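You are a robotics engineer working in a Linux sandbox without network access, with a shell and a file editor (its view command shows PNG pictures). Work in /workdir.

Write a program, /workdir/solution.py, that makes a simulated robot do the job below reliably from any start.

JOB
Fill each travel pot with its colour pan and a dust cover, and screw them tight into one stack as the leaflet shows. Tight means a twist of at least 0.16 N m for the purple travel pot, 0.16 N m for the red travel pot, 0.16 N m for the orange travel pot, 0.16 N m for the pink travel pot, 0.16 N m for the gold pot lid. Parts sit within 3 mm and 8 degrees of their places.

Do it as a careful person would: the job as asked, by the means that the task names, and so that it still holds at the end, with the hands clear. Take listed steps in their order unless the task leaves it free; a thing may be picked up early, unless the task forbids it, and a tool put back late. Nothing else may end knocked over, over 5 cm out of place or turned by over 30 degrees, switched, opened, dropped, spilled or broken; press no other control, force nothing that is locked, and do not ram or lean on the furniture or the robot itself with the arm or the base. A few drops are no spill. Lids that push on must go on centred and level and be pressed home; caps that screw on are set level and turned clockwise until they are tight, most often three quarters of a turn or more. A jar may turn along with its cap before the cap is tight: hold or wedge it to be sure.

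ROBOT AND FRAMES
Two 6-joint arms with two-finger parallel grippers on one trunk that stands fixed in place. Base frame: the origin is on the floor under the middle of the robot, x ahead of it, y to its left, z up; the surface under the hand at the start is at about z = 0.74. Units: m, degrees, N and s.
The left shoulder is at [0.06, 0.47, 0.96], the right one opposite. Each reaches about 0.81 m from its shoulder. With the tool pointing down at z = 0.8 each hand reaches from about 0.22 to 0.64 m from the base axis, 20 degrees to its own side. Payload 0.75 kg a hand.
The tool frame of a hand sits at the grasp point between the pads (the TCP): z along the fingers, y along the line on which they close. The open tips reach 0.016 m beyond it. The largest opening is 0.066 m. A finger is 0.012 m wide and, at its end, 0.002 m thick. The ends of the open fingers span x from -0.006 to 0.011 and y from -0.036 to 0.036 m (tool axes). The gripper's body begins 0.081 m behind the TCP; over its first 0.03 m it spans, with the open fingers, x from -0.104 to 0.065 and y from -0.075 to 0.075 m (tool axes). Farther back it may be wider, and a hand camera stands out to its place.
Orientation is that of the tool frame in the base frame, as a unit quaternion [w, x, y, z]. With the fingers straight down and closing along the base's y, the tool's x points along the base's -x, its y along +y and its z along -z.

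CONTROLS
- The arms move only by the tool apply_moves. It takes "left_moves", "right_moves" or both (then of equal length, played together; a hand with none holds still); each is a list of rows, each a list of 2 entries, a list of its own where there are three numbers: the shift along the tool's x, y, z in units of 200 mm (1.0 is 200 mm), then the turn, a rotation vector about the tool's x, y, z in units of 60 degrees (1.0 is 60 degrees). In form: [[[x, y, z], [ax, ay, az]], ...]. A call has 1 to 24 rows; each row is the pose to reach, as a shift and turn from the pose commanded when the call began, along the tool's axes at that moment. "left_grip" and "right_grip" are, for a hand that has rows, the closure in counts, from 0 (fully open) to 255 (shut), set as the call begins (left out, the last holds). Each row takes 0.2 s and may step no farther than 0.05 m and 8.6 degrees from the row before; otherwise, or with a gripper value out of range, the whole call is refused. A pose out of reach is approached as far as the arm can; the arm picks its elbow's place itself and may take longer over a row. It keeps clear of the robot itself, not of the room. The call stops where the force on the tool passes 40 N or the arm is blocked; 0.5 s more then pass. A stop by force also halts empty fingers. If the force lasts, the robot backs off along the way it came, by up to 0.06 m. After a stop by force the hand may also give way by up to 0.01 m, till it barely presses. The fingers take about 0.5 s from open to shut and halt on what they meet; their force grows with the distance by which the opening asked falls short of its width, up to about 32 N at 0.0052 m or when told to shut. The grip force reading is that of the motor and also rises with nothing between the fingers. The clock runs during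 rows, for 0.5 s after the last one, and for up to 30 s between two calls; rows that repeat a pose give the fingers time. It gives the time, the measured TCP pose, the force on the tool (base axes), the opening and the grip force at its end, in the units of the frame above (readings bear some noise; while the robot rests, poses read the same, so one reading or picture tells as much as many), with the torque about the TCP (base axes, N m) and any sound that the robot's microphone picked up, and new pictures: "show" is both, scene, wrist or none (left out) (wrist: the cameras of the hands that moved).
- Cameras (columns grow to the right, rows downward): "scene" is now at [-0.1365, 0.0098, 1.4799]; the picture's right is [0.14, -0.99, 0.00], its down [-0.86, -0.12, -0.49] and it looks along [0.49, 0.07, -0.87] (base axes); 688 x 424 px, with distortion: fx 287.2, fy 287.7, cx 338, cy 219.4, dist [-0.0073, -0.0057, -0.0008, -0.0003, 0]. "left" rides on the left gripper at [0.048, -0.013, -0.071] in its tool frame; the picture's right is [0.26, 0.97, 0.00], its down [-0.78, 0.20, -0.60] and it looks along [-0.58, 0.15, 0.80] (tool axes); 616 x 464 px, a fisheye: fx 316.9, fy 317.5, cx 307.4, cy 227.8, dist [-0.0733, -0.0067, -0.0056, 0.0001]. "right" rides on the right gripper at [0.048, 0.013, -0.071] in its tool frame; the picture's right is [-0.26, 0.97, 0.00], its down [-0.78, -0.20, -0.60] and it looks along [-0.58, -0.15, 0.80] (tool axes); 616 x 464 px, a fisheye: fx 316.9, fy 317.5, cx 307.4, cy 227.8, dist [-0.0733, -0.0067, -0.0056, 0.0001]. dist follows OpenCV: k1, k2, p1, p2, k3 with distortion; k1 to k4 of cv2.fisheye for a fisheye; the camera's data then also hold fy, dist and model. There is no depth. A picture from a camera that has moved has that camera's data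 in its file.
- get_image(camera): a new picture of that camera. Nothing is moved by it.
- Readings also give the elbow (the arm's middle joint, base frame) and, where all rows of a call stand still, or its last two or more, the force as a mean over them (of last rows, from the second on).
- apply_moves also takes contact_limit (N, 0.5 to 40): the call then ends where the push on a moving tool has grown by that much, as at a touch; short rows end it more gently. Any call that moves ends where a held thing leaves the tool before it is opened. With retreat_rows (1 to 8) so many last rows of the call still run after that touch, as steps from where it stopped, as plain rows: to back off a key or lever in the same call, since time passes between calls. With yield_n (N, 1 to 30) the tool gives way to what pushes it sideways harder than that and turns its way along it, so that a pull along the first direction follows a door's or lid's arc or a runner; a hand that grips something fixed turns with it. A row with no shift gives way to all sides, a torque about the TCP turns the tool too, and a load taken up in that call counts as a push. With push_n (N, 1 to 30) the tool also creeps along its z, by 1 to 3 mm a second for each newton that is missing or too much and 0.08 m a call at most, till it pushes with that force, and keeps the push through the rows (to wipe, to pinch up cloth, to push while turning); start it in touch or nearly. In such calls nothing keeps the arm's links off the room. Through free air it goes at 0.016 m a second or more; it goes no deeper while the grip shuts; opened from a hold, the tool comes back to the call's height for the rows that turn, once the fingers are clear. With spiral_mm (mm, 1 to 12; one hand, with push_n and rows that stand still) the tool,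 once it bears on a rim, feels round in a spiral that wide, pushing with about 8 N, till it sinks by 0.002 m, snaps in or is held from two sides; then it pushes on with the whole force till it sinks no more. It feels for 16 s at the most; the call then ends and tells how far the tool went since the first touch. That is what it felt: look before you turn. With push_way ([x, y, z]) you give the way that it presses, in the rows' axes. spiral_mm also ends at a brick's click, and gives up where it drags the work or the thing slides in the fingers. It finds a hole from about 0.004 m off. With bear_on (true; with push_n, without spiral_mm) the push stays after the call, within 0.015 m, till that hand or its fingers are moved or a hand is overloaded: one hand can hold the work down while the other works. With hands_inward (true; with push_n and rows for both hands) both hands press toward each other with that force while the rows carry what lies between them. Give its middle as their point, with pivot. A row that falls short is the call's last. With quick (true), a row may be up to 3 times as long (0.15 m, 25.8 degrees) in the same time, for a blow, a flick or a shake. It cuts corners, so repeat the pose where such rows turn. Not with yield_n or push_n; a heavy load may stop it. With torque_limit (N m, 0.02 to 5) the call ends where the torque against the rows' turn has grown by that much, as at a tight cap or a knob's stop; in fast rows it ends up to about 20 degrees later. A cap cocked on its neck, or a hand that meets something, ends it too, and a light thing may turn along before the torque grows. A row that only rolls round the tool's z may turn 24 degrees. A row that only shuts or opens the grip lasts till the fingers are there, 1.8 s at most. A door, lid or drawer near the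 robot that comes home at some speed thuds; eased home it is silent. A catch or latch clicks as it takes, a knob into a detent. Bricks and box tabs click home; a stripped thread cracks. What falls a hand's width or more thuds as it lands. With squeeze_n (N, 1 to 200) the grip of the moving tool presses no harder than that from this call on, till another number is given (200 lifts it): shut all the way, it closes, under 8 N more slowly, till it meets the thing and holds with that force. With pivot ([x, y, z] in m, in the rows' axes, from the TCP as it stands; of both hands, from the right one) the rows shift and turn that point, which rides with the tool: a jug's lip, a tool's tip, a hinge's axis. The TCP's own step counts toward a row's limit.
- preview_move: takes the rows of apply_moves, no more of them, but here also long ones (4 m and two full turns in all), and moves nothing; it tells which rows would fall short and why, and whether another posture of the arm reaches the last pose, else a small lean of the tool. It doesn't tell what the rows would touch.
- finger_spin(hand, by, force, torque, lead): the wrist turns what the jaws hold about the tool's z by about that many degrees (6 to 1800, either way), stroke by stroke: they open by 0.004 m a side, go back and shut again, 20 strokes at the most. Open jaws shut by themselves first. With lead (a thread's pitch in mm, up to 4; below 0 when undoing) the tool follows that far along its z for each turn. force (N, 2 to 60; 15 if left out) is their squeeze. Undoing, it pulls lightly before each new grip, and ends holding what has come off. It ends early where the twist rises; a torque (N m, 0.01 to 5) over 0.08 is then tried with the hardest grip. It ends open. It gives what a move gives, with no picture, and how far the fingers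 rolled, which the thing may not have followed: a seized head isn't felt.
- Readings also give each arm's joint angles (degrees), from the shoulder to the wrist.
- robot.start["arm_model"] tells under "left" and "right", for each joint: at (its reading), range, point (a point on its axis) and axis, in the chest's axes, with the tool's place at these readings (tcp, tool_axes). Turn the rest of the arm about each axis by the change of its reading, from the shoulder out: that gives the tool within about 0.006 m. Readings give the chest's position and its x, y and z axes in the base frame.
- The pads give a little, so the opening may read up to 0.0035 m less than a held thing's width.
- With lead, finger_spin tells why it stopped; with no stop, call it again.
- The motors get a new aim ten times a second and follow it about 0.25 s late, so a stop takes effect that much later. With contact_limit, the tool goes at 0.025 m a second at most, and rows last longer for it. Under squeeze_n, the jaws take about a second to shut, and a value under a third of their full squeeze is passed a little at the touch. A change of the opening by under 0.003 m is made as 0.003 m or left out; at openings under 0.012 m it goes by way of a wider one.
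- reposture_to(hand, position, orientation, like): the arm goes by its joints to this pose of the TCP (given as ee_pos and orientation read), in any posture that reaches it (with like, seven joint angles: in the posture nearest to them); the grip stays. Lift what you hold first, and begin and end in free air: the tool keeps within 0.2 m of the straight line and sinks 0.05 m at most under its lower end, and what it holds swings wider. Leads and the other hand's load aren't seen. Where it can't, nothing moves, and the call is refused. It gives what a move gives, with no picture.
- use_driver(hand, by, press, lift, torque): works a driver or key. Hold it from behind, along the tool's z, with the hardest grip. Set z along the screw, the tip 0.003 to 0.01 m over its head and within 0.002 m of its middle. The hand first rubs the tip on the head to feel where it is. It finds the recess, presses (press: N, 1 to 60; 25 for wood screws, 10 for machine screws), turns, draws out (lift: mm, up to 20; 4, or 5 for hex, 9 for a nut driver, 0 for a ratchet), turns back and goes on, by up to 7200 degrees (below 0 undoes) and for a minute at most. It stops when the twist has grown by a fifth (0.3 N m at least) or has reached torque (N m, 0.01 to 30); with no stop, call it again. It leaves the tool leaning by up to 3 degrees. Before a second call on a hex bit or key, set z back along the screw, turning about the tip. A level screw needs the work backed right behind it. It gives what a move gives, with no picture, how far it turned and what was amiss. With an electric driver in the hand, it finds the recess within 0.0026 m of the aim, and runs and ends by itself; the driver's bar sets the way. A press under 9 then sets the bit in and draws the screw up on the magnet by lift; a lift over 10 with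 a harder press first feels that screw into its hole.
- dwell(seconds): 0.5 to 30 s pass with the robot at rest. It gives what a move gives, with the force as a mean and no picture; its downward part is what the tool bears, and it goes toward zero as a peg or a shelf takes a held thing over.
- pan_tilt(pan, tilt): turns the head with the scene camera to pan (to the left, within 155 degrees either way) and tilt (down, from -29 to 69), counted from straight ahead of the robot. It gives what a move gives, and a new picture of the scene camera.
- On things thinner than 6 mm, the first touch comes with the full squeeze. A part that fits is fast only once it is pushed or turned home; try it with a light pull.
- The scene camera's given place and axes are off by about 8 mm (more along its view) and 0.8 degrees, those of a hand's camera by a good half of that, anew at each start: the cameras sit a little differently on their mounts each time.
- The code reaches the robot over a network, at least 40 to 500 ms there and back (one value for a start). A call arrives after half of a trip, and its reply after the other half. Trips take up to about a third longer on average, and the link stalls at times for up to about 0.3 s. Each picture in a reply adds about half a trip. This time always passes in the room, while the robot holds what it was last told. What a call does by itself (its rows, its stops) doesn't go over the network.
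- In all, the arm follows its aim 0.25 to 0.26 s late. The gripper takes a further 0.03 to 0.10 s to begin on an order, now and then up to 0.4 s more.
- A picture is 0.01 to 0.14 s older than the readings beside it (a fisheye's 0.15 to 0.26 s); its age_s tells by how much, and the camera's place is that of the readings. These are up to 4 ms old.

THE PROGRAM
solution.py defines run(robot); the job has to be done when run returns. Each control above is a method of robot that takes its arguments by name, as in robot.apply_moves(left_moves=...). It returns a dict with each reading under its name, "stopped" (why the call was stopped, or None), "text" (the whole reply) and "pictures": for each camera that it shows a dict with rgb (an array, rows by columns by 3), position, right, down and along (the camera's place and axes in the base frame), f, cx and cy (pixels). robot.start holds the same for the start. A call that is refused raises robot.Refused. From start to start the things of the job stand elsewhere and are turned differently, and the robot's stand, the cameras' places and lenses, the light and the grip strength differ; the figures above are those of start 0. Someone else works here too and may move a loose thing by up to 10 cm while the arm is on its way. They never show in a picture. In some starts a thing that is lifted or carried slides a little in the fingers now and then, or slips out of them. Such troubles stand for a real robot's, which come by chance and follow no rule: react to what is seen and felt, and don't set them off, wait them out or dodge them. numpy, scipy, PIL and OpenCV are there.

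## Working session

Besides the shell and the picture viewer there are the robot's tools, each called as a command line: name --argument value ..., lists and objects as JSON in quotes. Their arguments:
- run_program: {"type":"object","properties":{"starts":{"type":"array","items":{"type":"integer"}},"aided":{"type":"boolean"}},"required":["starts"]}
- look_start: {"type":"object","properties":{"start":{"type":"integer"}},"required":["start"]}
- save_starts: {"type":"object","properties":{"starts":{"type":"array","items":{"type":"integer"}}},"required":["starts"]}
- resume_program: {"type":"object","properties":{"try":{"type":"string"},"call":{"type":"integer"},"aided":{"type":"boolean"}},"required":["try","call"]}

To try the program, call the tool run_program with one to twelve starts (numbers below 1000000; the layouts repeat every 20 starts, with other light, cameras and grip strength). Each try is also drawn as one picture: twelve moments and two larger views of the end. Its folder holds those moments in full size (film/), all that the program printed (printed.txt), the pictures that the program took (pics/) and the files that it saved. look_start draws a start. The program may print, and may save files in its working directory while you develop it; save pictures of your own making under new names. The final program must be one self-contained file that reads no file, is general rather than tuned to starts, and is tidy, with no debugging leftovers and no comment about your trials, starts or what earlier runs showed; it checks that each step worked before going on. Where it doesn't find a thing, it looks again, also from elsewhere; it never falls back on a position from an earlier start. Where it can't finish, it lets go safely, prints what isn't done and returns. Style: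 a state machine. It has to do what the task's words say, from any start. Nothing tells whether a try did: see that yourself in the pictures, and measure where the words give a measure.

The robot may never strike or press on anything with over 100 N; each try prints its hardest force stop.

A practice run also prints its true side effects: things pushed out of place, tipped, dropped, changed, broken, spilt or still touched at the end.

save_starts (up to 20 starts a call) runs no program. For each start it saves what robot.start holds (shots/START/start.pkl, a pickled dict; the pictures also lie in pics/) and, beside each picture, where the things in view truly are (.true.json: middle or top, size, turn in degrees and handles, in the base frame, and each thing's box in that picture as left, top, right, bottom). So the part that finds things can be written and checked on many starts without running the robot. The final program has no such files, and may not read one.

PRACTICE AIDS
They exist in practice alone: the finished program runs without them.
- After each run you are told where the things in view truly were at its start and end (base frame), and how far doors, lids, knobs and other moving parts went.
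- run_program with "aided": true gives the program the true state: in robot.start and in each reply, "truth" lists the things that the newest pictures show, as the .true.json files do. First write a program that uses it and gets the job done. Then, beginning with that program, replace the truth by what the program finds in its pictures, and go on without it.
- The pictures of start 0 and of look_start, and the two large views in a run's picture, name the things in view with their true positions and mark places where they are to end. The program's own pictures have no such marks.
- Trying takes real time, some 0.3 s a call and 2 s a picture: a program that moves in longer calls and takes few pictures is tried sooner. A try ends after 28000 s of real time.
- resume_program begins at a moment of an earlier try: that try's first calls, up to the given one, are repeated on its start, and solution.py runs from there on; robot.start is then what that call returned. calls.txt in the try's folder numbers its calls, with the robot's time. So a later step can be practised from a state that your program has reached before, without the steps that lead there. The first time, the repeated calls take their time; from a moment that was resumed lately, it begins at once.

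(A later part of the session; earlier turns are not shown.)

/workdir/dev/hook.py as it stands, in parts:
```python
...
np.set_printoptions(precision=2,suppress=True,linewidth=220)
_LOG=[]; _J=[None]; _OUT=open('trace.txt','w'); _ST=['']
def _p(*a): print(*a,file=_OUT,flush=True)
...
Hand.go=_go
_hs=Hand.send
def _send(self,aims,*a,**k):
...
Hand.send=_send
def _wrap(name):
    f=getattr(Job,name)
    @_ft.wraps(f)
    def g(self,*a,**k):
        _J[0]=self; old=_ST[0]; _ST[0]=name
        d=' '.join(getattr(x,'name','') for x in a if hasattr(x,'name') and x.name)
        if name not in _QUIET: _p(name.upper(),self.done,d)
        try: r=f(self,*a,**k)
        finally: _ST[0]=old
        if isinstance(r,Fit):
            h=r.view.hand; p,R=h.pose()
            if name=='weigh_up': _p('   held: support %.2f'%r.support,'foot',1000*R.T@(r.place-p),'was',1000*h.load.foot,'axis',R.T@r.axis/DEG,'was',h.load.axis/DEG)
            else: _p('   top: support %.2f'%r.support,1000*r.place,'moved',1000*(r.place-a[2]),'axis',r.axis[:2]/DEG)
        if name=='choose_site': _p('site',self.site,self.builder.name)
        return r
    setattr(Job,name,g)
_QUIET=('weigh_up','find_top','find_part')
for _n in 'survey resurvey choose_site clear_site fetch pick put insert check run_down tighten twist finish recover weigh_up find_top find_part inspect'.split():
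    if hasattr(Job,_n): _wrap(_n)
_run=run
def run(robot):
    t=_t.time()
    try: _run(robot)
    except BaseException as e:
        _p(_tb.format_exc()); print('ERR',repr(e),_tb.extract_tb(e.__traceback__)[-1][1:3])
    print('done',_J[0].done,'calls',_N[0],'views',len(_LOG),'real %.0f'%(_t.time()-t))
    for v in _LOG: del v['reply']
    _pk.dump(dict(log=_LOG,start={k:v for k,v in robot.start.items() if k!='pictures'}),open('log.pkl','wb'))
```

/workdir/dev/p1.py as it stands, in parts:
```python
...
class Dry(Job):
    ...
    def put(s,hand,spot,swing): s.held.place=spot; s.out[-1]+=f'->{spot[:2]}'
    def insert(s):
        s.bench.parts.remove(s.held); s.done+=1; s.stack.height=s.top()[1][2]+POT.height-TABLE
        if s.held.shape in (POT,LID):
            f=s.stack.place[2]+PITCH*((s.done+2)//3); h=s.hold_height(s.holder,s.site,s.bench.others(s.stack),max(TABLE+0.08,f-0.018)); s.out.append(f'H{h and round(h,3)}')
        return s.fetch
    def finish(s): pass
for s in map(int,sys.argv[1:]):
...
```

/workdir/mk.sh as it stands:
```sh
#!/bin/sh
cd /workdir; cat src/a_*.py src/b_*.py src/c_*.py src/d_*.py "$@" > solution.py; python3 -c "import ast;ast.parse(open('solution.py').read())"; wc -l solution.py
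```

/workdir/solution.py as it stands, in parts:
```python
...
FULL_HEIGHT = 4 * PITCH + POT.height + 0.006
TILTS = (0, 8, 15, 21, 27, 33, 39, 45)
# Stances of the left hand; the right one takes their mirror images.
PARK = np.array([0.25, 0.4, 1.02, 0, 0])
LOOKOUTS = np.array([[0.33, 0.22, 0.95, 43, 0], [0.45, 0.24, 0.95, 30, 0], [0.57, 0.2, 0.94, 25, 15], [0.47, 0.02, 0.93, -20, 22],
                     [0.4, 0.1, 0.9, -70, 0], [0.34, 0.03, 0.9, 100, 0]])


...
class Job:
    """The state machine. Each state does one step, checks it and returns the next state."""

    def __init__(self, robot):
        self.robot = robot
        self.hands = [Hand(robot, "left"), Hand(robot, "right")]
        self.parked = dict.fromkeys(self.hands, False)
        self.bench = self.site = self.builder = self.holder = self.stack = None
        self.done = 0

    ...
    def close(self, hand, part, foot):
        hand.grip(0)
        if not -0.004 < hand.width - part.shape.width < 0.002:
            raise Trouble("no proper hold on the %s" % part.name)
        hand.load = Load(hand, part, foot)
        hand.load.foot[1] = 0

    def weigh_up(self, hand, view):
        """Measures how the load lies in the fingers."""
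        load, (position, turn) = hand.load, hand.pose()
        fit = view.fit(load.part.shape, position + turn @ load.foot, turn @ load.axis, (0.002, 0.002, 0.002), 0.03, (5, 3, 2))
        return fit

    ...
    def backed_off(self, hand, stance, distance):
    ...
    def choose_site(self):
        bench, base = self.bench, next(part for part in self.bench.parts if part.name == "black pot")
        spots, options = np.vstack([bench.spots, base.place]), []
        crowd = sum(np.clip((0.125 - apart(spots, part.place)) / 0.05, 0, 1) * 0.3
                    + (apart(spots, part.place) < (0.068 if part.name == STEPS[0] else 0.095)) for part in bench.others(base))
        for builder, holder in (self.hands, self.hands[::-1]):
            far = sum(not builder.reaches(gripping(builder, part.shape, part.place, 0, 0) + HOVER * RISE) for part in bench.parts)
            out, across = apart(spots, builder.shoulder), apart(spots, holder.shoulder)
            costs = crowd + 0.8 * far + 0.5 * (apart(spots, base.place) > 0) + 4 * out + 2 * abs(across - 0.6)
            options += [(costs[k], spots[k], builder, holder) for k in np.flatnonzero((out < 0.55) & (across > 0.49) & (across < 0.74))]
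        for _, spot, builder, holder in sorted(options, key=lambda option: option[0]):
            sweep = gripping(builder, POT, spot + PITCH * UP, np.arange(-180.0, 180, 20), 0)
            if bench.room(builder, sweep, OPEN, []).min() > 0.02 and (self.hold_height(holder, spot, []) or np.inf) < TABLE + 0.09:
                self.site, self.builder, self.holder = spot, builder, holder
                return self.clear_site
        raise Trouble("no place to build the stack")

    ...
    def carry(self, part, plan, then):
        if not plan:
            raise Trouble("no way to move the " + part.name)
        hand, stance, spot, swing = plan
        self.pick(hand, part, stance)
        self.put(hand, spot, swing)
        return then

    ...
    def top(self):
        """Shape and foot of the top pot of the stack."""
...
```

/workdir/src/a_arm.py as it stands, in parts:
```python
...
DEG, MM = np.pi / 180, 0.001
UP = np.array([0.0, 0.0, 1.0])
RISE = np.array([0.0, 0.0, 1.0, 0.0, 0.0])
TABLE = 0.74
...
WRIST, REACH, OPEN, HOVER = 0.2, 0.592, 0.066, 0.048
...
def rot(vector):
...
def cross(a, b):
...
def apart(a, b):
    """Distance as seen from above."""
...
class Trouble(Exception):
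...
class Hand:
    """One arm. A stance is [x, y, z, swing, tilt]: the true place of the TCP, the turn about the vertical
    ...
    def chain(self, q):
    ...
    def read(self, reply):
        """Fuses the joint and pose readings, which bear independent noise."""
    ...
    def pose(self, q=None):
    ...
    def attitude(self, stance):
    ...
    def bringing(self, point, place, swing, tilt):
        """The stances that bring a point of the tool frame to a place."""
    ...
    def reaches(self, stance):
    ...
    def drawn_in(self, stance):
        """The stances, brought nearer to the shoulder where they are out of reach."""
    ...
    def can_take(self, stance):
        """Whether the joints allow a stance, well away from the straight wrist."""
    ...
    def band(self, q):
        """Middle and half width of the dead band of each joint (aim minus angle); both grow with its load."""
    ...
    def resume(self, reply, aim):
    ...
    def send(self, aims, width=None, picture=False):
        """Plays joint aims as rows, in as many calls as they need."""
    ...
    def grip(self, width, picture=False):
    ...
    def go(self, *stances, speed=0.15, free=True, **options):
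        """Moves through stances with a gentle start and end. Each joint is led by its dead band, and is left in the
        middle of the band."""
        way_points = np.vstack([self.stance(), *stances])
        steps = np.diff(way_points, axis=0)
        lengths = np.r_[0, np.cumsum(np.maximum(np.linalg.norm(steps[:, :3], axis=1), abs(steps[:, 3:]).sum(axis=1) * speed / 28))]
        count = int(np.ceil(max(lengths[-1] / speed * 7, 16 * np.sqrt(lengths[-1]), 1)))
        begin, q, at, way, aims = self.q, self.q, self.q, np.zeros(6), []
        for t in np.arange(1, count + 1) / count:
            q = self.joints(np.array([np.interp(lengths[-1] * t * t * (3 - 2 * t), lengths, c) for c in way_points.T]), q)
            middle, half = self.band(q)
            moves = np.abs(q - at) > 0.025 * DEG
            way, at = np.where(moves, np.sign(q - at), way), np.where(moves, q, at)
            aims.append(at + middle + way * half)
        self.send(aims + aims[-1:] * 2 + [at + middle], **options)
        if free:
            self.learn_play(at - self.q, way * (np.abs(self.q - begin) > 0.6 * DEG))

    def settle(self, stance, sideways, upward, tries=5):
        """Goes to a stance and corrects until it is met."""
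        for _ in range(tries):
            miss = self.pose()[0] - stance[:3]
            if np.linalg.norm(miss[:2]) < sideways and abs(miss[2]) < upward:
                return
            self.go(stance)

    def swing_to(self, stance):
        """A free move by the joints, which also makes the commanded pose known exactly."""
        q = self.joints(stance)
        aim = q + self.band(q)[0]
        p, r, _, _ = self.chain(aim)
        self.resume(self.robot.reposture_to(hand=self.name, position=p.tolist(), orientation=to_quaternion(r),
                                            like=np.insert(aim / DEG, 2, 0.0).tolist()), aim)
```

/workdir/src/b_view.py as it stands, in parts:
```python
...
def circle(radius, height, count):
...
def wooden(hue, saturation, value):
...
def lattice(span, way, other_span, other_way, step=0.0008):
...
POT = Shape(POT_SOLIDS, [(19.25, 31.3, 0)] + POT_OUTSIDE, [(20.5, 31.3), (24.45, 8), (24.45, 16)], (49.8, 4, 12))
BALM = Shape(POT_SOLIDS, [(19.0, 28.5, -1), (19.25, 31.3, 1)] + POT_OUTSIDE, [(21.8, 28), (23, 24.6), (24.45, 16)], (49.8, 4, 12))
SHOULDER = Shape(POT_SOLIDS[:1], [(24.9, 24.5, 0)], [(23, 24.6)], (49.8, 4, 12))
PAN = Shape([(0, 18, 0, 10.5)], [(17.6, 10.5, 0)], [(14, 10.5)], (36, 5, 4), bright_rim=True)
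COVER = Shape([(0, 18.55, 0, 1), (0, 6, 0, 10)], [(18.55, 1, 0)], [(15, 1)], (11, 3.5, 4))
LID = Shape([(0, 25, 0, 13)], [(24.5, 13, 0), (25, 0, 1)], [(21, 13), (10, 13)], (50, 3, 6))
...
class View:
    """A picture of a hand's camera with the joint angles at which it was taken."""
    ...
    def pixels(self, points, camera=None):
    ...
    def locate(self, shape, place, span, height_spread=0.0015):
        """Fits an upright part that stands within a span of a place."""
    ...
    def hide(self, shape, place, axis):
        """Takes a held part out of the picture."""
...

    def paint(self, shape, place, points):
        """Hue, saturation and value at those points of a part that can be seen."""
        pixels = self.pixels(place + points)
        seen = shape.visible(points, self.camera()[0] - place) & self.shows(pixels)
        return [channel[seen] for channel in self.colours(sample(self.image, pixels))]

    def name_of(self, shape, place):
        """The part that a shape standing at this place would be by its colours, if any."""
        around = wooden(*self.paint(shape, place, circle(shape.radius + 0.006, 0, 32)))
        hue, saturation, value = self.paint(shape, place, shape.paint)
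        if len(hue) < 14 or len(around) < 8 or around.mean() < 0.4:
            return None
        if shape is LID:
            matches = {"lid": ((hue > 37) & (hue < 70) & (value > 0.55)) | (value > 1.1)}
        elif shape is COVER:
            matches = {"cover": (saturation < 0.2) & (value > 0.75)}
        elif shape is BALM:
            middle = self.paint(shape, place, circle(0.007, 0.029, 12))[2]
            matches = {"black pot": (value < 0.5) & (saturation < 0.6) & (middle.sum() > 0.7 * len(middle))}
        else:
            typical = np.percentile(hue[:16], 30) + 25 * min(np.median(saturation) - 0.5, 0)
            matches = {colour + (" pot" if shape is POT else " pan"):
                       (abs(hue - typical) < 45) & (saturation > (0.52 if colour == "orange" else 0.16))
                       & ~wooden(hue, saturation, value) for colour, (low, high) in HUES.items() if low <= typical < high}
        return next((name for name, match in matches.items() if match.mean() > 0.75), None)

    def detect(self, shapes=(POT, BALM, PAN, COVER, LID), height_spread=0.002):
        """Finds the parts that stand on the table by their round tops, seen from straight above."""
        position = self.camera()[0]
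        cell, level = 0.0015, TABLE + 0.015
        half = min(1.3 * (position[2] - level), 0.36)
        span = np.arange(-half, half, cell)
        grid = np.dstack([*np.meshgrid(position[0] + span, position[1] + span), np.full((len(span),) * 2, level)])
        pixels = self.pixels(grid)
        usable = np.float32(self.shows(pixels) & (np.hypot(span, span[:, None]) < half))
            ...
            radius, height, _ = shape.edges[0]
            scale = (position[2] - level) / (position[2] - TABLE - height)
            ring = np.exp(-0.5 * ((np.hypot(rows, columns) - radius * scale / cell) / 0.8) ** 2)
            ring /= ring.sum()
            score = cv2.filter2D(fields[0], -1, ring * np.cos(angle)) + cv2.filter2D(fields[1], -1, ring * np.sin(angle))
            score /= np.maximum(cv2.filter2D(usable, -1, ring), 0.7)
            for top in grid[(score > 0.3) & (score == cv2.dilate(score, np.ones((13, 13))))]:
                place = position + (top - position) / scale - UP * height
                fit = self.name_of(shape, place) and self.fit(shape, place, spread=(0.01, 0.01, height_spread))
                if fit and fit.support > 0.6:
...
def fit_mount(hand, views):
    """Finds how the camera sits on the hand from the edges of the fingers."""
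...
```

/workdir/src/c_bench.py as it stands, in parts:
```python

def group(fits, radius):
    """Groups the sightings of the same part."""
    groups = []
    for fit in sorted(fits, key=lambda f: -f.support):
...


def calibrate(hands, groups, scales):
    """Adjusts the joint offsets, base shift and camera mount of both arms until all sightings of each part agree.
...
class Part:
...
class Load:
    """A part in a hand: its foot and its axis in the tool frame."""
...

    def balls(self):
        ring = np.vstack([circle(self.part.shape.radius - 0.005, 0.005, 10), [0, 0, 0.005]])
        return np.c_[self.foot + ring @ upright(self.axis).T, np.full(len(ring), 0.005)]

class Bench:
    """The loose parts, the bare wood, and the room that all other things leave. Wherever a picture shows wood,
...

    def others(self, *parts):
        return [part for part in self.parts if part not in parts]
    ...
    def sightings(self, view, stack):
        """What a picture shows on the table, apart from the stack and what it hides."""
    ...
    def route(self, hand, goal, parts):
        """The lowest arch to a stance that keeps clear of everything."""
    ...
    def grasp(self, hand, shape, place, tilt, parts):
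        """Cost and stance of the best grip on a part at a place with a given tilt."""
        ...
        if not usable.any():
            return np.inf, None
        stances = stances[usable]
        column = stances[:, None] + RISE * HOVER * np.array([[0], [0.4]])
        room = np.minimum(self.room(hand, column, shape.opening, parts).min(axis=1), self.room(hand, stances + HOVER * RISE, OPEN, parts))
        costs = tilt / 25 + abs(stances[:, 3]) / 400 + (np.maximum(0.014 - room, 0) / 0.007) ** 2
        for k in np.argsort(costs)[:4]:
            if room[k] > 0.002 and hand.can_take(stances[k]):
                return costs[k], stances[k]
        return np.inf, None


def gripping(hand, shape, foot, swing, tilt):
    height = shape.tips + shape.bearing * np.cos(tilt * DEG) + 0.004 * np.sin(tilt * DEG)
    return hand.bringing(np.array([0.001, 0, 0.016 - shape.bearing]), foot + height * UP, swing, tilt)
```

View /workdir/view/a.png

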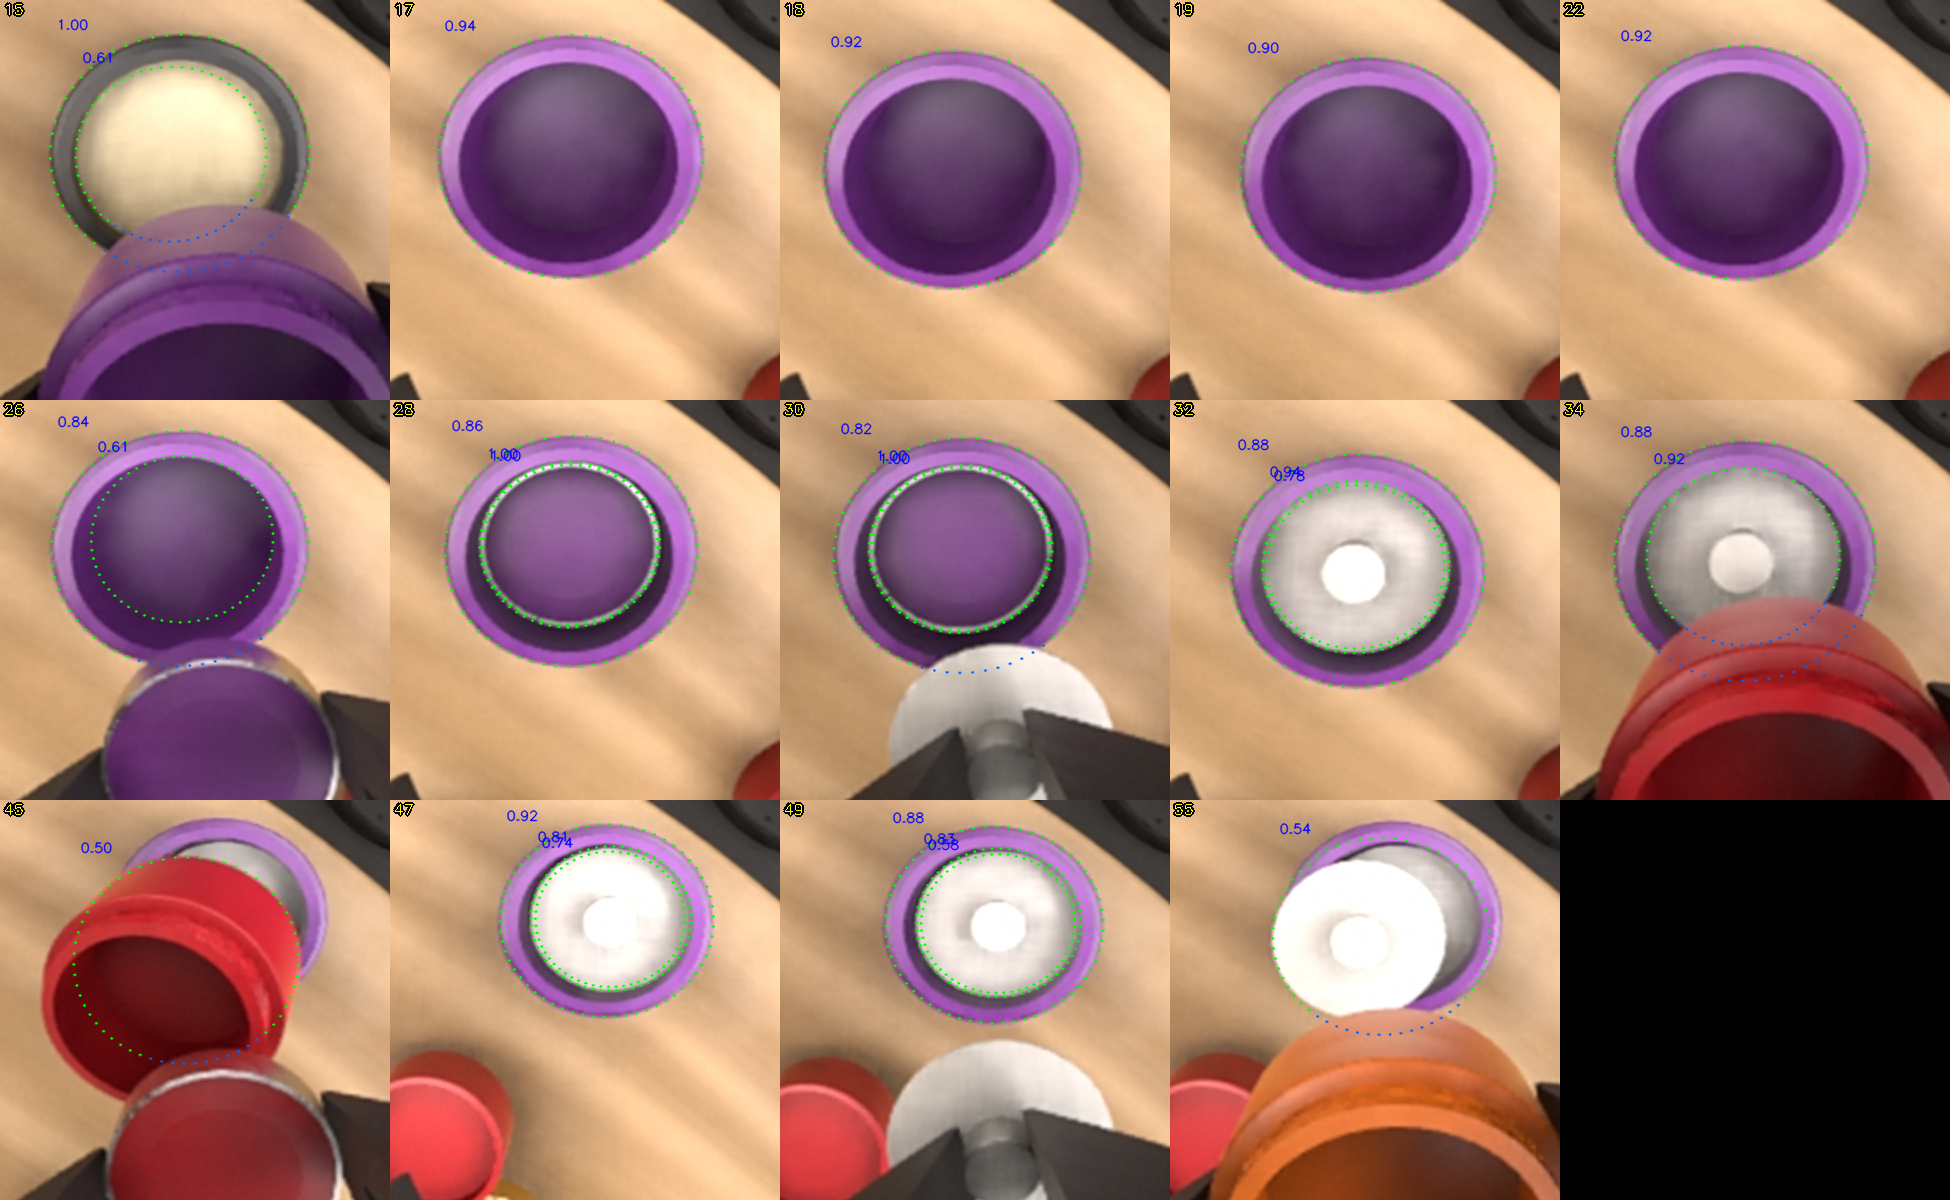

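```bash
cd /workdir && python3 - <<'EOF'
s=open('src/a_arm.py').read()
s=s.replace("abs(steps[:, 3:]).sum(axis=1) * speed / 28)","np.linalg.norm(steps[:, 3:], axis=1) * speed / 36)")
s=s.replace('''    def settle(self''','''    def press(self, depth):
        """Bears straight down, as hard as the soft joints do at that depth below what is touched."""
        p, _, axes, points = self.chain(self.q)
        lever = cross(axes, p - points)[:, 2] * [0, 1, 1, 0, 0, 0]
        middle, half = self.band(self.q)
        aim = self.q + middle - lever * depth / (lever @ lever) - np.sign(lever * depth) * half * [0, 1, 0, 0, 0, 0]
        self.send([aim] * 2)

    def roll(self, angle, step=23):
        """Turns the last joint alone, clockwise as seen from above. Gives the degrees by which it stays behind."""
        count, way = int(np.ceil(abs(angle) / step)), np.sign(self.axes[5] @ self.tool[:, 2])
        rows = [[[0, 0, 0], [0, 0, float(angle / 60 * min(k / count, 1))]] for k in range(1, count + 2)]
        self.resume(self.robot.apply_moves(**{self.name + "_moves": rows}), self.aim + way * angle * DEG * np.eye(6)[5])
        return way * (self.aim - self.q)[5] / DEG

    def settle(self''')
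s=s.replace('''    def swing_to(self''','''    def backed_off(self, stance, distance, rise=0.0):
        return stance + np.r_[rise * UP - distance * self.attitude(stance)[:, 2], 0, 0]

    def swing_to(self''')
open('src/a_arm.py','w').write(s)

s=open('src/b_view.py').read()
s=s.replace('''    def paint(self, shape''','''    def keep_within(self, points):
        inside = cv2.fillConvexPoly(np.zeros_like(self.mask), np.int32(np.round(self.pixels(points))), 1)
        self.mask *= inside

    def paint(self, shape''')
s=s.replace('''        around = wooden(*self.paint(shape, place, circle(shape.radius + 0.006, 0, 32)))
        hue, saturation, value = self.paint(shape, place, shape.paint)
        if len(hue) < 14 or len(around) < 8 or around.mean() < 0.4:
            return None
''','''        hue, saturation, value = self.paint(shape, place, shape.paint)
        if len(hue) < 14:
            return None
''')
s=s.replace('''    def detect(self''','''    def on_wood(self, shape, place):
        around = wooden(*self.paint(shape, place, circle(shape.radius + 0.006, 0, 32)))
        return len(around) >= 8 and around.mean() >= 0.4

    def detect(self''')
s=s.replace("fit = self.name_of(shape, place) and self.fit(","fit = self.name_of(shape, place) and self.on_wood(shape, place) and self.fit(")
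open('src/b_view.py','w').write(s)

s=open('src/c_bench.py').read()
s=s.replace("np.array([0.001, 0, 0.016 - shape.bearing])","np.array([0, 0, 0.016 - shape.bearing])")
s=s.replace('''    def others(self''','''    def named(self, name):
        return [part for part in self.parts if part.name == name]

    def others(self''')
s+='''

def holding(hand, place, height):
    """The stance in which a level hand holds the stack."""
    return hand.bringing(np.array([0, 0, 0.005]), np.r_[place[:2], height], 0, 90)
'''
s=s.replace('''        return np.inf, None


def gripping''','''        return np.inf, None

    def best_grasp(self, hands, shape, place, parts):
        return min(self.grasp(hand, shape, place, tilt, parts)[0] for hand in hands for tilt in TILTS)

    def plan_move(self, hands, part, spots, costs, further=lambda spot: 0):
        """The cheapest way to carry a part to one of the spots: hand, grip, spot and the swing there."""
        others, best = self.others(part), (np.inf, None)
        for hand in hands:
            for tilt in TILTS:
                cost, stance = self.grasp(hand, part.shape, part.place, tilt, others)
                within = np.flatnonzero(hand.reaches(gripping(hand, part.shape, spots, 0, tilt) + HOVER * RISE))
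                for k in within[np.argsort(costs[within])][:40:5]:
                    if cost + costs[k] < best[0]:
                        more, there = self.grasp(hand, part.shape, spots[k], tilt, others)
                        total = cost + costs[k] + more + further(spots[k])
                        best = min(best, (total, there is not None and (hand, stance, spots[k], there[3])), key=lambda option: option[0])
        return best[1]

    def free_spots(self, part, site):
        """Spots where a part can stand clear of the site, with a cost for distance and crowding."""
        gaps = np.min([apart(self.spots, other.place) - other.shape.radius for other in self.others(part)], axis=0) - part.shape.radius
        free = (gaps > 0.016) & (apart(self.spots, site) > 0.1)
        return self.spots[free], 3 * apart(self.spots[free], part.place) + 25 * np.maximum(0.04 - gaps[free], 0)

    def hold_height(self, hand, place, parts, lowest=0.0):
        """The lowest height at which a level hand gets at the stack."""
        for height in np.arange(max(lowest, TABLE + 0.08), TABLE + 0.125, 0.005):
            way = np.array([hand.backed_off(holding(hand, place, height), back, max(back - 0.04, 0)) for back in np.arange(0, 0.09, 0.02)])
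            if self.room(hand, way, OPEN, parts).min() > 0.006 and hand.can_take(way[0]) and hand.can_take(way[-1]):
                return height
        return np.inf


def gripping''')
s=s.replace('''

def group(fits''','''

TILTS = (0, 8, 15, 21, 27, 33, 39, 45)


def group(fits''',1)
open('src/c_bench.py','w').write(s)
EOF
cat > src/d_job.py <<'EOF'


BASE = "black pot"
STEPS = [name for colour in ("purple", "red", "orange", "pink") for name in (colour + " pot", colour + " pan", "cover")] + ["lid"]
PITCH, THREAD = 25.5 * MM, 4.0 * MM
SEATS = {PAN: 9.7 * MM, COVER: 21.0 * MM}
STROKE = 150.0
# Stances of the left hand; the right one takes their mirror images.
PARK = np.array([0.25, 0.4, 1.02, 0, 0])
LOOKOUTS = np.array([[0.33, 0.22, 0.95, 43, 0], [0.45, 0.24, 0.95, 30, 0], [0.57, 0.2, 0.94, 25, 15], [0.47, 0.02, 0.93, -20, 22],
                     [0.34, 0.03, 0.91, 100, 0]])
MORE_LOOKOUTS = np.array([[0.42, 0.33, 0.93, 140, 0], [0.4, 0.1, 0.91, -70, 0], [0.28, 0.1, 0.91, 30, 0], [0.5, 0.35, 0.94, -30, 0]])


def mirrored(hand, stance):
    return stance * [1, hand.side, 1, hand.side, 1]


def pots_on(steps):
    """How many pots are screwed on after so many steps; the lid counts as one."""
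    return (steps + 2) // 3


class Job:
    """The state machine. Each state does one step, checks it and returns the next state."""

    def __init__(self, robot):
        self.robot = robot
        self.hands = [Hand(robot, "left"), Hand(robot, "right")]
        self.parked = dict.fromkeys(self.hands, False)
        self.bench = self.site = self.builder = self.holder = self.stack = self.top = None
        self.done, self.troubles = 0, []

    def run(self):
        state = self.survey
        while state:
            try:
                state = state()
            except (Trouble, self.robot.Refused) as trouble:
                self.troubles.append((self.done, str(trouble)))
                state = self.recover

    # Moves

    def park(self, hand):
        if not self.parked[hand]:
            if self.bench and hand.stance()[4] < 60:
                hand.go(*self.bench.route(hand, mirrored(hand, PARK), self.bench.parts), speed=0.25)
            else:
                hand.swing_to(mirrored(hand, PARK))
            self.parked[hand] = True

    def travel(self, hand, goal, **options):
        self.park(self.hands[hand is self.hands[0]])
        self.parked[hand] = False
        way = self.bench.route(hand, goal, self.bench.others(hand.load and hand.load.part)) if self.bench else [goal]
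        hand.go(*way, speed=0.15 if hand.load else 0.25, **options)

    def close(self, hand, width):
        hand.grip(0)
        if not -0.004 < hand.width - width < 0.002:
            raise Trouble("no proper hold")

    def let_go(self, hand, width=OPEN):
        hand.grip(width)
        hand.load = None

    def pick(self, hand, part, stance):
        shape = part.shape
        self.travel(hand, stance + HOVER * RISE, width=OPEN, picture=True)
        foot = self.find_part(View(hand), shape, part.place).place
        part.place = np.r_[foot[:2], TABLE]
        stance = gripping(hand, shape, foot, *stance[3:])
        hand.go(stance, width=shape.opening)
        hand.settle(stance, 0.0008, 0.001, 3)
        self.close(hand, shape.width)
        hand.load = Load(hand, part, foot)
        hand.load.foot[1] = 0
        hand.go(stance + 0.025 * RISE)

    def put(self, hand, spot, swing):
        load = hand.load
        self.travel(hand, hand.bringing(load.foot, spot, swing, load.tilt()) + 0.025 * RISE, picture=True)
        self.find_load(View(hand))
        stance = hand.bringing(load.foot, spot, swing, load.tilt())
        hand.go(stance)
        if hand.stance()[2] > stance[2] + 0.001:
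            hand.go(stance - 0.0005 * RISE, free=False)
        self.let_go(hand, load.part.shape.opening)
        load.part.place = spot
        hand.go(stance + HOVER * RISE)

    def carry(self, part, plan):
        if not plan:
            raise Trouble("no way to move the " + part.name)
        hand, stance, spot, swing = plan
        self.pick(hand, part, stance)
        self.put(hand, spot, swing)

    def stage(self, part, later):
        """Brings a part to where the builder can take it from straight above, or else nearer to there."""
        bench, builder = self.bench, self.builder
        spots, costs = bench.free_spots(part, self.site)
        beyond = ~builder.reaches(gripping(builder, part.shape, spots, 0, 0) + (HOVER + 0.02) * RISE)
        costs += beyond * (3 + 10 * apart(spots, builder.shoulder)) + 100 * (apart(spots, part.place) < 0.02)
        others = bench.others(part) + later

        def further(spot):
            cost = bench.grasp(builder, part.shape, spot, 0, others)[0]
            return cost if cost < 3 else 5 + bench.best_grasp([builder], part.shape, spot, others)

        self.carry(part, bench.plan_move(self.hands, part, spots, costs, further))

    def look_at_stack(self, swings):
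        """Takes the builder to where it sees the top of the stack beside what it holds."""
        hand = self.builder
        tip = hand.load.foot[2] if hand.load else 0.022
        stances = hand.bringing(np.array([0.03, 0, tip + 0.022]), self.stack.place + self.stack.height * UP, swings, 0)
        room = self.bench.room(hand, stances, OPEN, self.bench.others(self.stack, hand.load and hand.load.part))
        costs = abs(swings - hand.stance()[3]) / 90 + 100 * ~hand.reaches(stances) + 100 * np.maximum(0.015 - room, 0)
        self.travel(hand, stances[costs.argmin()], picture=True, **({} if hand.load else {"width": OPEN}))
        return View(hand), swings[costs.argmin()]

    def come_over_mouth(self, swings):
        """Brings the load just over the stack's mouth. Gives that stance."""
        hand, load = self.builder, self.builder.load
        view, swing = self.look_at_stack(swings)
        fit = self.find_load(view)
        if abs(load.tilt()) > 3 or abs(load.foot[0]) > 0.003:
            raise Trouble("the %s has slid in the fingers" % load.part.name)
        view.hide(fit.shape, fit.place, fit.axis)
        self.find_top(view, pots_on(self.done))
        stance = hand.bringing(load.foot, self.top + (POT.height + 0.003) * UP, swing, load.tilt())
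        hand.go(stance + 0.012 * RISE, stance, speed=0.1)
        hand.settle(stance, 0.0006, 0.0015)
        return stance

    # Looks

    def find_part(self, view, shape, place):
        fit = view.locate(shape, place, 0.008, 0.0012)
        if not fit or fit.support < 0.55:
            raise Trouble("a part is not where it was")
        return fit

    def find_load(self, view):
        """Measures how the load lies in the fingers."""
        hand, best = view.hand, None
        load, (position, turn) = hand.load, hand.pose()
        for pitch in (0, 7, -7, 14, -14, 22, -22):
            axis = turn @ rot([0, pitch * DEG, 0]) @ load.axis
            span = 0.008 if best else 0.003
            foot = view.search(load.part.shape, position + turn @ load.foot, lattice(span, turn[:, 0], span, turn[:, 2]), axis)
            fit = view.fit(load.part.shape, foot, axis, (0.0015,) * 3, 0.03)
            if fit and (not best or fit.support > best.support):
                best = fit
            if best and best.support > 0.8:
                break
        if not best or best.support < 0.55:
            raise Trouble("the %s is not seen in the hand" % load.part.name)
        load.foot, load.axis = turn.T @ (best.place - position), turn.T @ best.axis
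        return best

    def find_top(self, view, pots):
        """Finds the top pot of the stack, or its lid, and checks its height."""
        foot = self.stack.place + pots * PITCH * UP
        fit = view.locate(LID if pots == pots_on(len(STEPS)) else SHOULDER, foot, 0.012, 0.003)
        if not fit or fit.support < 0.65 or abs(fit.place[2] - foot[2]) > 0.003:
            raise Trouble("the top of the stack is not as it should be")
        self.top, self.stack.place = fit.place, np.r_[fit.place[:2], TABLE]
        return fit

    def find_filling(self, view, shape):
        """Whether the part of this step lies flat in the top pot."""
        view.keep_within(self.top + circle(0.0185, POT.height, 40))
        seat = self.top + SEATS[shape] * UP
        fit = view.locate(shape, seat, 0.002, 0.003)
        if fit and fit.support > 0.6 and abs(fit.place[2] - seat[2]) < 0.002 and view.name_of(shape, fit.place) == STEPS[self.done]:
            return fit

    def tour(self, lookouts):
        views = []
        for hand in self.hands:
            for stance in mirrored(hand, lookouts):
                stance[2] = max(stance[2], TABLE + self.stack.height + 0.05 if self.stack else 0)
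                self.travel(hand, hand.drawn_in(stance), width=OPEN, picture=True)
                views.append(View(hand))
        return views

    def take_stock(self, groups):
        """The parts still needed, by the best groups of sightings, and the names of those not seen."""
        parts, wanted = [], STEPS[self.done:] + [BASE] * (not self.stack)
        for members in sorted(groups, key=lambda members: -sum(fit.support for fit in members)):
            place = np.r_[np.median([fit.place[:2] for fit in members], axis=0), TABLE]
            if members[0].name in wanted and all(apart(place, part.place) > 0.03 for part in parts):
                wanted.remove(members[0].name)
                parts.append(Part(members[0].name, members[0].shape, place))
        return parts, wanted

    # States

    def survey(self):
        """Finds all parts, and from them how the arms and cameras truly stand."""
        views = [] if self.troubles else [View(hand) for hand in self.hands]
        for hand in self.hands:
            self.park(hand)
        for lookouts in (LOOKOUTS, MORE_LOOKOUTS):
            views += self.tour(lookouts)
            for hand in self.hands:
                fit_mount(hand, [view for view in views if view.hand is hand])
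            rough = [fit for view in views for fit in view.detect((POT, BALM, PAN), 0.012)]
            calibrate(self.hands, group(rough, 0.15), (100, 50, 25, 12, 6, 3, 3))
            for _ in range(2):
                calibrate(self.hands, group([fit for view in views for fit in view.detect(height_spread=0.003)], 0.008), (6, 3, 3, 3))
            parts, missing = self.take_stock(group([fit for view in views for fit in view.detect()], 0.008))
            if not missing:
                self.bench = Bench(views, parts)
                return self.choose_site
        raise Trouble("not found: " + ", ".join(missing))

    def search(self):
        """Finds the parts that are left anew."""
        fits = []
        for lookouts in (LOOKOUTS, MORE_LOOKOUTS):
            fits += [fit for view in self.tour(lookouts) for fit in self.bench.sightings(view, self.stack)]
            parts, missing = self.take_stock(group(fits, 0.008))
            if not missing:
                break
        self.bench.parts = parts + [self.stack] * bool(self.stack)
        if not self.bench.named(STEPS[self.done] if self.stack else BASE):
            raise Trouble("not found: " + ", ".join(missing))
        return self.fetch if self.stack else self.choose_site

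    def choose_site(self):
        """Chooses where the stack is built, which hand builds it and which one holds it."""
        bench, base = self.bench, self.bench.named(BASE)[0]
        spots, options = np.vstack([bench.spots, base.place]), []
        crowd = sum(0.3 * np.clip((0.125 - apart(spots, part.place)) / 0.05, 0, 1)
                    + (apart(spots, part.place) < (0.068 if part.name == STEPS[0] else 0.095)) for part in bench.others(base))
        for builder, holder in (self.hands, self.hands[::-1]):
            far = sum(not builder.reaches(gripping(builder, part.shape, part.place, 0, 0) + HOVER * RISE) for part in bench.parts)
            out, across = apart(spots, builder.shoulder), apart(spots, holder.shoulder)
            costs = crowd + 0.8 * far + 0.5 * (apart(spots, base.place) > 0) + 4 * out + 2 * abs(across - 0.6)
            options += [(costs[k], spots[k], builder, holder) for k in np.flatnonzero((out < 0.55) & (across > 0.49) & (across < 0.74))]
        for _, spot, builder, holder in sorted(options, key=lambda option: option[0]):
            sweep = gripping(builder, POT, spot + PITCH * UP, np.arange(-180.0, 180, 20), 0)
            if bench.room(builder, sweep, OPEN, []).min() > 0.02 and bench.hold_height(holder, spot, []) < TABLE + 0.09:
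                self.site, self.builder, self.holder = spot, builder, holder
                return self.clear_site
        raise Trouble("no place to build the stack")

    def clear_site(self):
        """Moves off the parts that the growing stack would bar, and brings the balm pot to the site."""
        bench, base = self.bench, self.bench.named(BASE)[0]
        for part in bench.others(base):
            turn = max(step for step, name in enumerate(STEPS) if name == part.name)
            later = [Part(BASE, POT, self.site, POT.height + PITCH * pots_on(turn))]
            if apart(part.place, self.site) < 0.064 or (
                    apart(part.place, self.site) < 0.2 and bench.best_grasp(self.hands, part.shape, part.place, bench.others(part, base) + later) > 3.5):
                self.stage(part, later)
                return self.clear_site
        if apart(base.place, self.site) < 0.01:
            self.stack = base
            return self.fetch
        plan = bench.plan_move(self.hands, base, self.site[None], np.zeros(1))
        if plan:
            self.carry(base, plan)
        else:
            self.stage(base, [])
        return self.clear_site

    def fetch(self):
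        """The builder takes the next part from straight above; one that is too far for that is brought nearer first."""
        if self.done == len(STEPS):
            return self.finish
        parts = self.bench.named(STEPS[self.done])
        if not parts:
            return self.search
        options = [(*self.bench.grasp(self.builder, part.shape, part.place, 0, self.bench.others(part)), part) for part in parts]
        cost, stance, part = min(options, key=lambda option: option[0] + 5 * apart(option[2].place, self.site))
        if cost > 3.5:
            self.stage(min(parts, key=lambda part: apart(part.place, self.builder.shoulder)), [])
            return self.fetch
        self.pick(self.builder, part, stance)
        return self.fill if part.shape in SEATS else self.set_on

    def fill(self):
        """Lowers a pan or a cover into the top pot."""
        hand, part = self.builder, self.builder.load.part
        above = self.come_over_mouth(np.arange(-STROKE, STROKE + 1, 15))
        depth = part.shape.tips - 0.0015 if part.shape is PAN else POT.height - SEATS[COVER] - 0.003
        hand.go(above - (0.003 + depth) * RISE)
        self.let_go(hand, part.shape.width + 0.008)
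        self.bench.parts.remove(part)
        hand.go(above + 0.015 * RISE)
        return self.inspect

    def set_on(self):
        """Sets a pot or the lid on the neck and starts its thread, pressing so that the stack does not turn along."""
        hand = self.builder
        above = self.come_over_mouth(np.array([STROKE]))
        hand.go(above - (0.003 + POT.height - PITCH - THREAD) * RISE, free=False)
        hand.press(0.007)
        height = hand.stance()[2]
        hand.roll(2 * STROKE)
        hand.press(0)
        if hand.stance()[2] > height - 0.0007:
            raise Trouble("the thread has not caught")
        self.bench.parts.remove(hand.load.part)
        return self.hold

    def hold(self):
        """The other hand takes hold of the pot below the joint; a low stack is lifted for that."""
        hand, holder = self.builder, self.holder
        position, turn = hand.pose()
        foot = position + turn @ hand.load.foot
        seam = self.top[2] + PITCH
        height = self.bench.hold_height(holder, foot, self.bench.others(self.stack), seam - 0.016)
        if height == np.inf:
            raise Trouble("no room to hold the stack")
        self.parked[holder] = False
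        holder.swing_to(holder.backed_off(holding(holder, foot, height), 0.085, 0.05))
        if height + 0.016 - seam > 0.002:
            hand.go(hand.stance() + (height + 0.016 - seam) * RISE, free=False)
            position, turn = hand.pose()
            foot = position + turn @ hand.load.foot
        stance = holding(holder, foot, foot[2] - 0.018)
        holder.go(holder.backed_off(stance, 0.045), stance, width=OPEN)
        holder.settle(stance, 0.0012, 0.0025, 3)
        self.close(holder, POT.width)
        return self.tighten

    def tighten(self):
        """Turns stroke by stroke until the wrist, which gives a degree for each 0.12 N m, stays far enough behind."""
        hand, strained = self.builder, 0
        for _ in range(4):
            hand.grip(OPEN)
            hand.roll(hand.stance()[3] - STROKE)
            self.close(hand, hand.load.part.shape.width)
            lag = 0
            while hand.stance()[3] > -STROKE:
                step = 20 if lag < 1.3 else 5
                lag = hand.roll(step)
                strained += step * (lag > 2.3)
                if lag > 3.3 or strained > 40:
                    hand.roll(-lag)
                    return self.set_down
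            hand.roll(-max(lag, 0.5))
        raise Trouble("the joint does not get tight")

    def set_down(self):
        hand, holder = self.builder, self.holder
        self.withdraw(holder)
        stance = hand.bringing(hand.load.foot, self.top + PITCH * UP, hand.stance()[3], hand.load.tilt())
        if hand.stance()[2] > stance[2] + 0.003:
            hand.go(stance, free=False)
        self.let_go(hand)
        hand.go(hand.stance() + 0.035 * RISE)
        return self.inspect

    def withdraw(self, holder):
        stance = holder.stance()
        holder.grip(OPEN)
        holder.go(holder.backed_off(stance, 0.045), holder.backed_off(stance, 0.085, 0.05))

    def inspect(self):
        """Looks whether the part of this step is in its place."""
        name, pots = STEPS[self.done], pots_on(self.done + 1)
        self.stack.height = pots * PITCH + (LID if name == "lid" else POT).height
        view, _ = self.look_at_stack(np.arange(-STROKE, STROKE + 1, 15))
        self.find_top(view, pots)
        if self.done % 3 and not self.find_filling(view, PAN if self.done % 3 == 1 else COVER):
            raise Trouble("the %s is not seated" % name)
        self.done += 1
        return self.fetch

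    def recover(self):
        print(self.troubles)
        return None

    def finish(self):
        for hand in self.hands:
            self.park(hand)


def run(robot):
    Job(robot).run()
EOF
python3 - <<'EOF'
s=open('/workdir/src/c_bench.py').read()
s=s.replace('''    def balls(self):
        ring''','''    def tilt(self):
        """The tilt of the hand at which the part is level."""
        return np.arctan2(-self.axis[0], -self.axis[2]) / DEG

    def balls(self):
        ring''')
open('/workdir/src/c_bench.py','w').write(s)
s=open('/workdir/dev/hook.py').read()
a=s.index("        if isinstance(r,Fit):"); b=s.index("_run=run")
s=s[:a]+'''        if isinstance(r,Fit):
            h=r.view.hand; p,R=h.pose()
            if name=='find_load': _p('   held: support %.2f'%r.support,'foot',1000*h.load.foot,'d',1000*(h.load.foot-was[0]),'axis',h.load.axis[:2]/DEG,'was',was[1][:2]/DEG)
            elif name=='find_filling': _p('   filling: support %.2f'%r.support,1000*(r.place-self.top))
            else: _p('   %s: support %.2f'%(name,r.support),1000*r.place,'moved',1000*(r.place-was))
        if name=='choose_site': _p('site',self.site,self.builder.name)
        return r
    setattr(Job,name,g)
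_QUIET=('find_load','find_top','find_part','find_filling')
for _n in [n for n in vars(Job) if n[0]!='_' and n not in 'run park travel close let_go carry look_at_stack come_over_mouth tour take_stock withdraw'.split()]: _wrap(_n)
_hroll=Hand.roll
def _roll(self,a,*b,**k):
    r=_hroll(self,a,*b,**k); _p('     roll %.0f lag %.2f'%(a,r)); return r
Hand.roll=_roll
_ti=Trouble.__init__
def _tr(self,*a): _ti(self,*a); _tb.extract_stack()[-2][2] not in('solve','joints') and _p('TROUBLE',*a)
Trouble.__init__=_tr
'''+s[b:]
s=s.replace("        try: r=f(self,*a,**k)\n","""        if name=='find_load': L=a[0].hand.load; was=L.foot.copy(),L.axis.copy()
        if name=='find_top': was=self.stack.place+a[1]*PITCH*UP
        if name=='find_part': was=a[2].copy()
        try: r=f(self,*a,**k)
""")
s=s.replace("_p(name.upper(),self.done,d)","_p(name.upper(),self.done,d,'real %.0f'%(_t.time()-_T0))").replace("_LOG=[];","_T0=_t.time(); _LOG=[];")
a=s.index("_hs=Hand.send"); b=s.index("def _wrap"); s=s[:a]+s[b:]
open('/workdir/dev/hook.py','w').write(s)
s=open('/workdir/dev/p1.py').read()
a=s.index("    def insert(s)"); b=s.index("    def finish")
s=s[:a]+'''    def set_on(s):
        s.bench.parts.remove(s.held); s.done+=1; s.stack.height=pots_on(s.done)*PITCH+POT.height
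        if s.held.shape in (POT,LID):
            h=s.bench.hold_height(s.holder,s.site,s.bench.others(s.stack),TABLE+PITCH*pots_on(s.done)-0.016); s.out.append(f'H{h and round(h,3)}')
        return s.fetch
    fill=set_on
'''+s[b:]
open('/workdir/dev/p1.py','w').write(s)
EOF
python3 dev/p1.py 0 1 2 3 5 6 7 8 9 | cut -c1-420; ./mk.sh dev/hook.py
```

```text
0 left [0.3  0.21] 10 1s l:orange pot@0/0->[0.4  0.11] r:black pot@0/8->[0.36 0.03] l:black pot@0/0->[0.3  0.21] H0.84 r:purple pan@0/0->[0.28 0.01] H0.82 l:red pan@0/15->[0.5  0.08] r:cover@0/0->[0.35 0.04] H0.82 r:orange pan@0/0->[0.29 0.02] r:cover@0/0->[0.28 0.02] l:pink pot@0/8->[0.57 0.18] H0.826 r:cover@0/0->[0.41 0.  ] H0.851
1 right [ 0.34 -0.11] 7 1s H0.82 l:purple pan@0/33->[ 0.42 -0.01] H0.82 l:red pan@0/0->[0.35 0.04] r:orange pot@0/15->[ 0.59 -0.22] H0.82 r:orange pan@0/8->[ 0.54 -0.14] r:cover@0/21->[ 0.53 -0.12] l:pink pot@0/0->[0.39 0.01] H0.826 r:cover@-10/45->[ 0.55 -0.15] H0.851
2 left [0.31 0.22] 9 2s l:pink pot@0/0->[0.37 0.14] r:black pot@0/0->[0.35 0.01] l:black pot@0/0->[0.31 0.22] r:purple pot@0/0->[ 0.32 -0.06] H0.82 H0.82 l:cover@0/15->[0.45 0.03] H0.82 r:orange pan@0/0->[ 0.32 -0.06] r:cover@0/27->[0.47 0.05] H0.826 r:pink pan@0/0->[0.41 0.  ] r:cover@-120/8->[ 0.32 -0.06] H0.851
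3 right [ 0.45 -0.09] 6 1s r:black pot@0/0->[ 0.45 -0.09] H0.84 r:purple pan@0/15->[ 0.58 -0.2 ] r:red pot@0/33->[ 0.54 -0.14] H0.84 l:orange pot@0/0->[0.33 0.05] H0.84 H0.826 l:cover@20/0->[0.37 0.02] l:lid@0/21->[0.4  0.01] H0.851
5 right [ 0.34 -0.1 ] 7 1s r:cover@0/0->[ 0.43 -0.05] r:black pot@0/8->[ 0.34 -0.1 ] r:purple pot@0/8->[ 0.5 -0.1] H0.82 l:red pot@0/8->[0.36 0.01] H0.82 H0.82 l:pink pot@0/33->[ 0.48 -0.07] H0.826 r:cover@0/21->[ 0.56 -0.17] l:lid@0/0->[0.39 0.01] H0.851
6 left [0.34 0.04] 8 2s l:black pot@0/0->[0.34 0.04] H0.82 r:purple pan@0/0->[ 0.29 -0.06] H0.82 r:red pan@0/0->[ 0.31 -0.06] H0.82 l:orange pan@0/27->[0.53 0.12] r:cover@0/0->[ 0.29 -0.07] H0.826 r:pink pan@0/0->[ 0.31 -0.06] r:cover@0/0->[ 0.31 -0.06] r:lid@0/21->[0.47 0.05] H0.851
7 right [ 0.3  -0.18] 9 1s r:red pan@0/0->[ 0.39 -0.28] r:black pot@0/0->[ 0.3  -0.18] l:purple pot@0/0->[0.31 0.01] H0.825 l:red pot@0/8->[ 0.36 -0.04] H0.825 l:orange pot@0/27->[ 0.44 -0.08] H0.825 l:pink pot@0/0->[0.3  0.06] H0.826 r:pink pan@0/15->[ 0.53 -0.12] l:cover@0/0->[0.35 0.04] l:lid@0/8->[ 0.42 -0.01] H0.851
8 right [ 0.29 -0.22] 7 1s r:red pan@0/0->[ 0.39 -0.21] r:black pot@0/0->[ 0.29 -0.22] H0.825 l:red pot@0/15->[ 0.41 -0.04] H0.825 l:orange pot@0/0->[ 0.38 -0.02] H0.825 r:pink pot@0/27->[ 0.54 -0.14] H0.826 l:cover@0/0->[0.38 0.02] l:lid@0/0->[0.3  0.06] H0.851
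9 left [0.47 0.14] 12 1s l:black pot@0/0->[0.47 0.14] H0.845 r:purple pan@0/27->[0.45 0.04] r:cover@0/0->[ 0.39 -0.01] r:red pot@0/8->[ 0.38 -0.01] H0.845 r:red pan@0/0->[ 0.38 -0.02] l:cover@0/33->[ 0.39 -0.01] r:orange pot@0/0->[ 0.38 -0.01] H0.845 r:orange pan@0/15->[ 0.39 -0.01] r:cover@0/33->[0.45 0.04] H0.826 r:pink pan@0/0->[ 0.38 -0.02] r:cover@0/21->[0.41 0.  ] r:lid@0/0->[ 0.38 -0.02] H0.851
1265 solution.py
```

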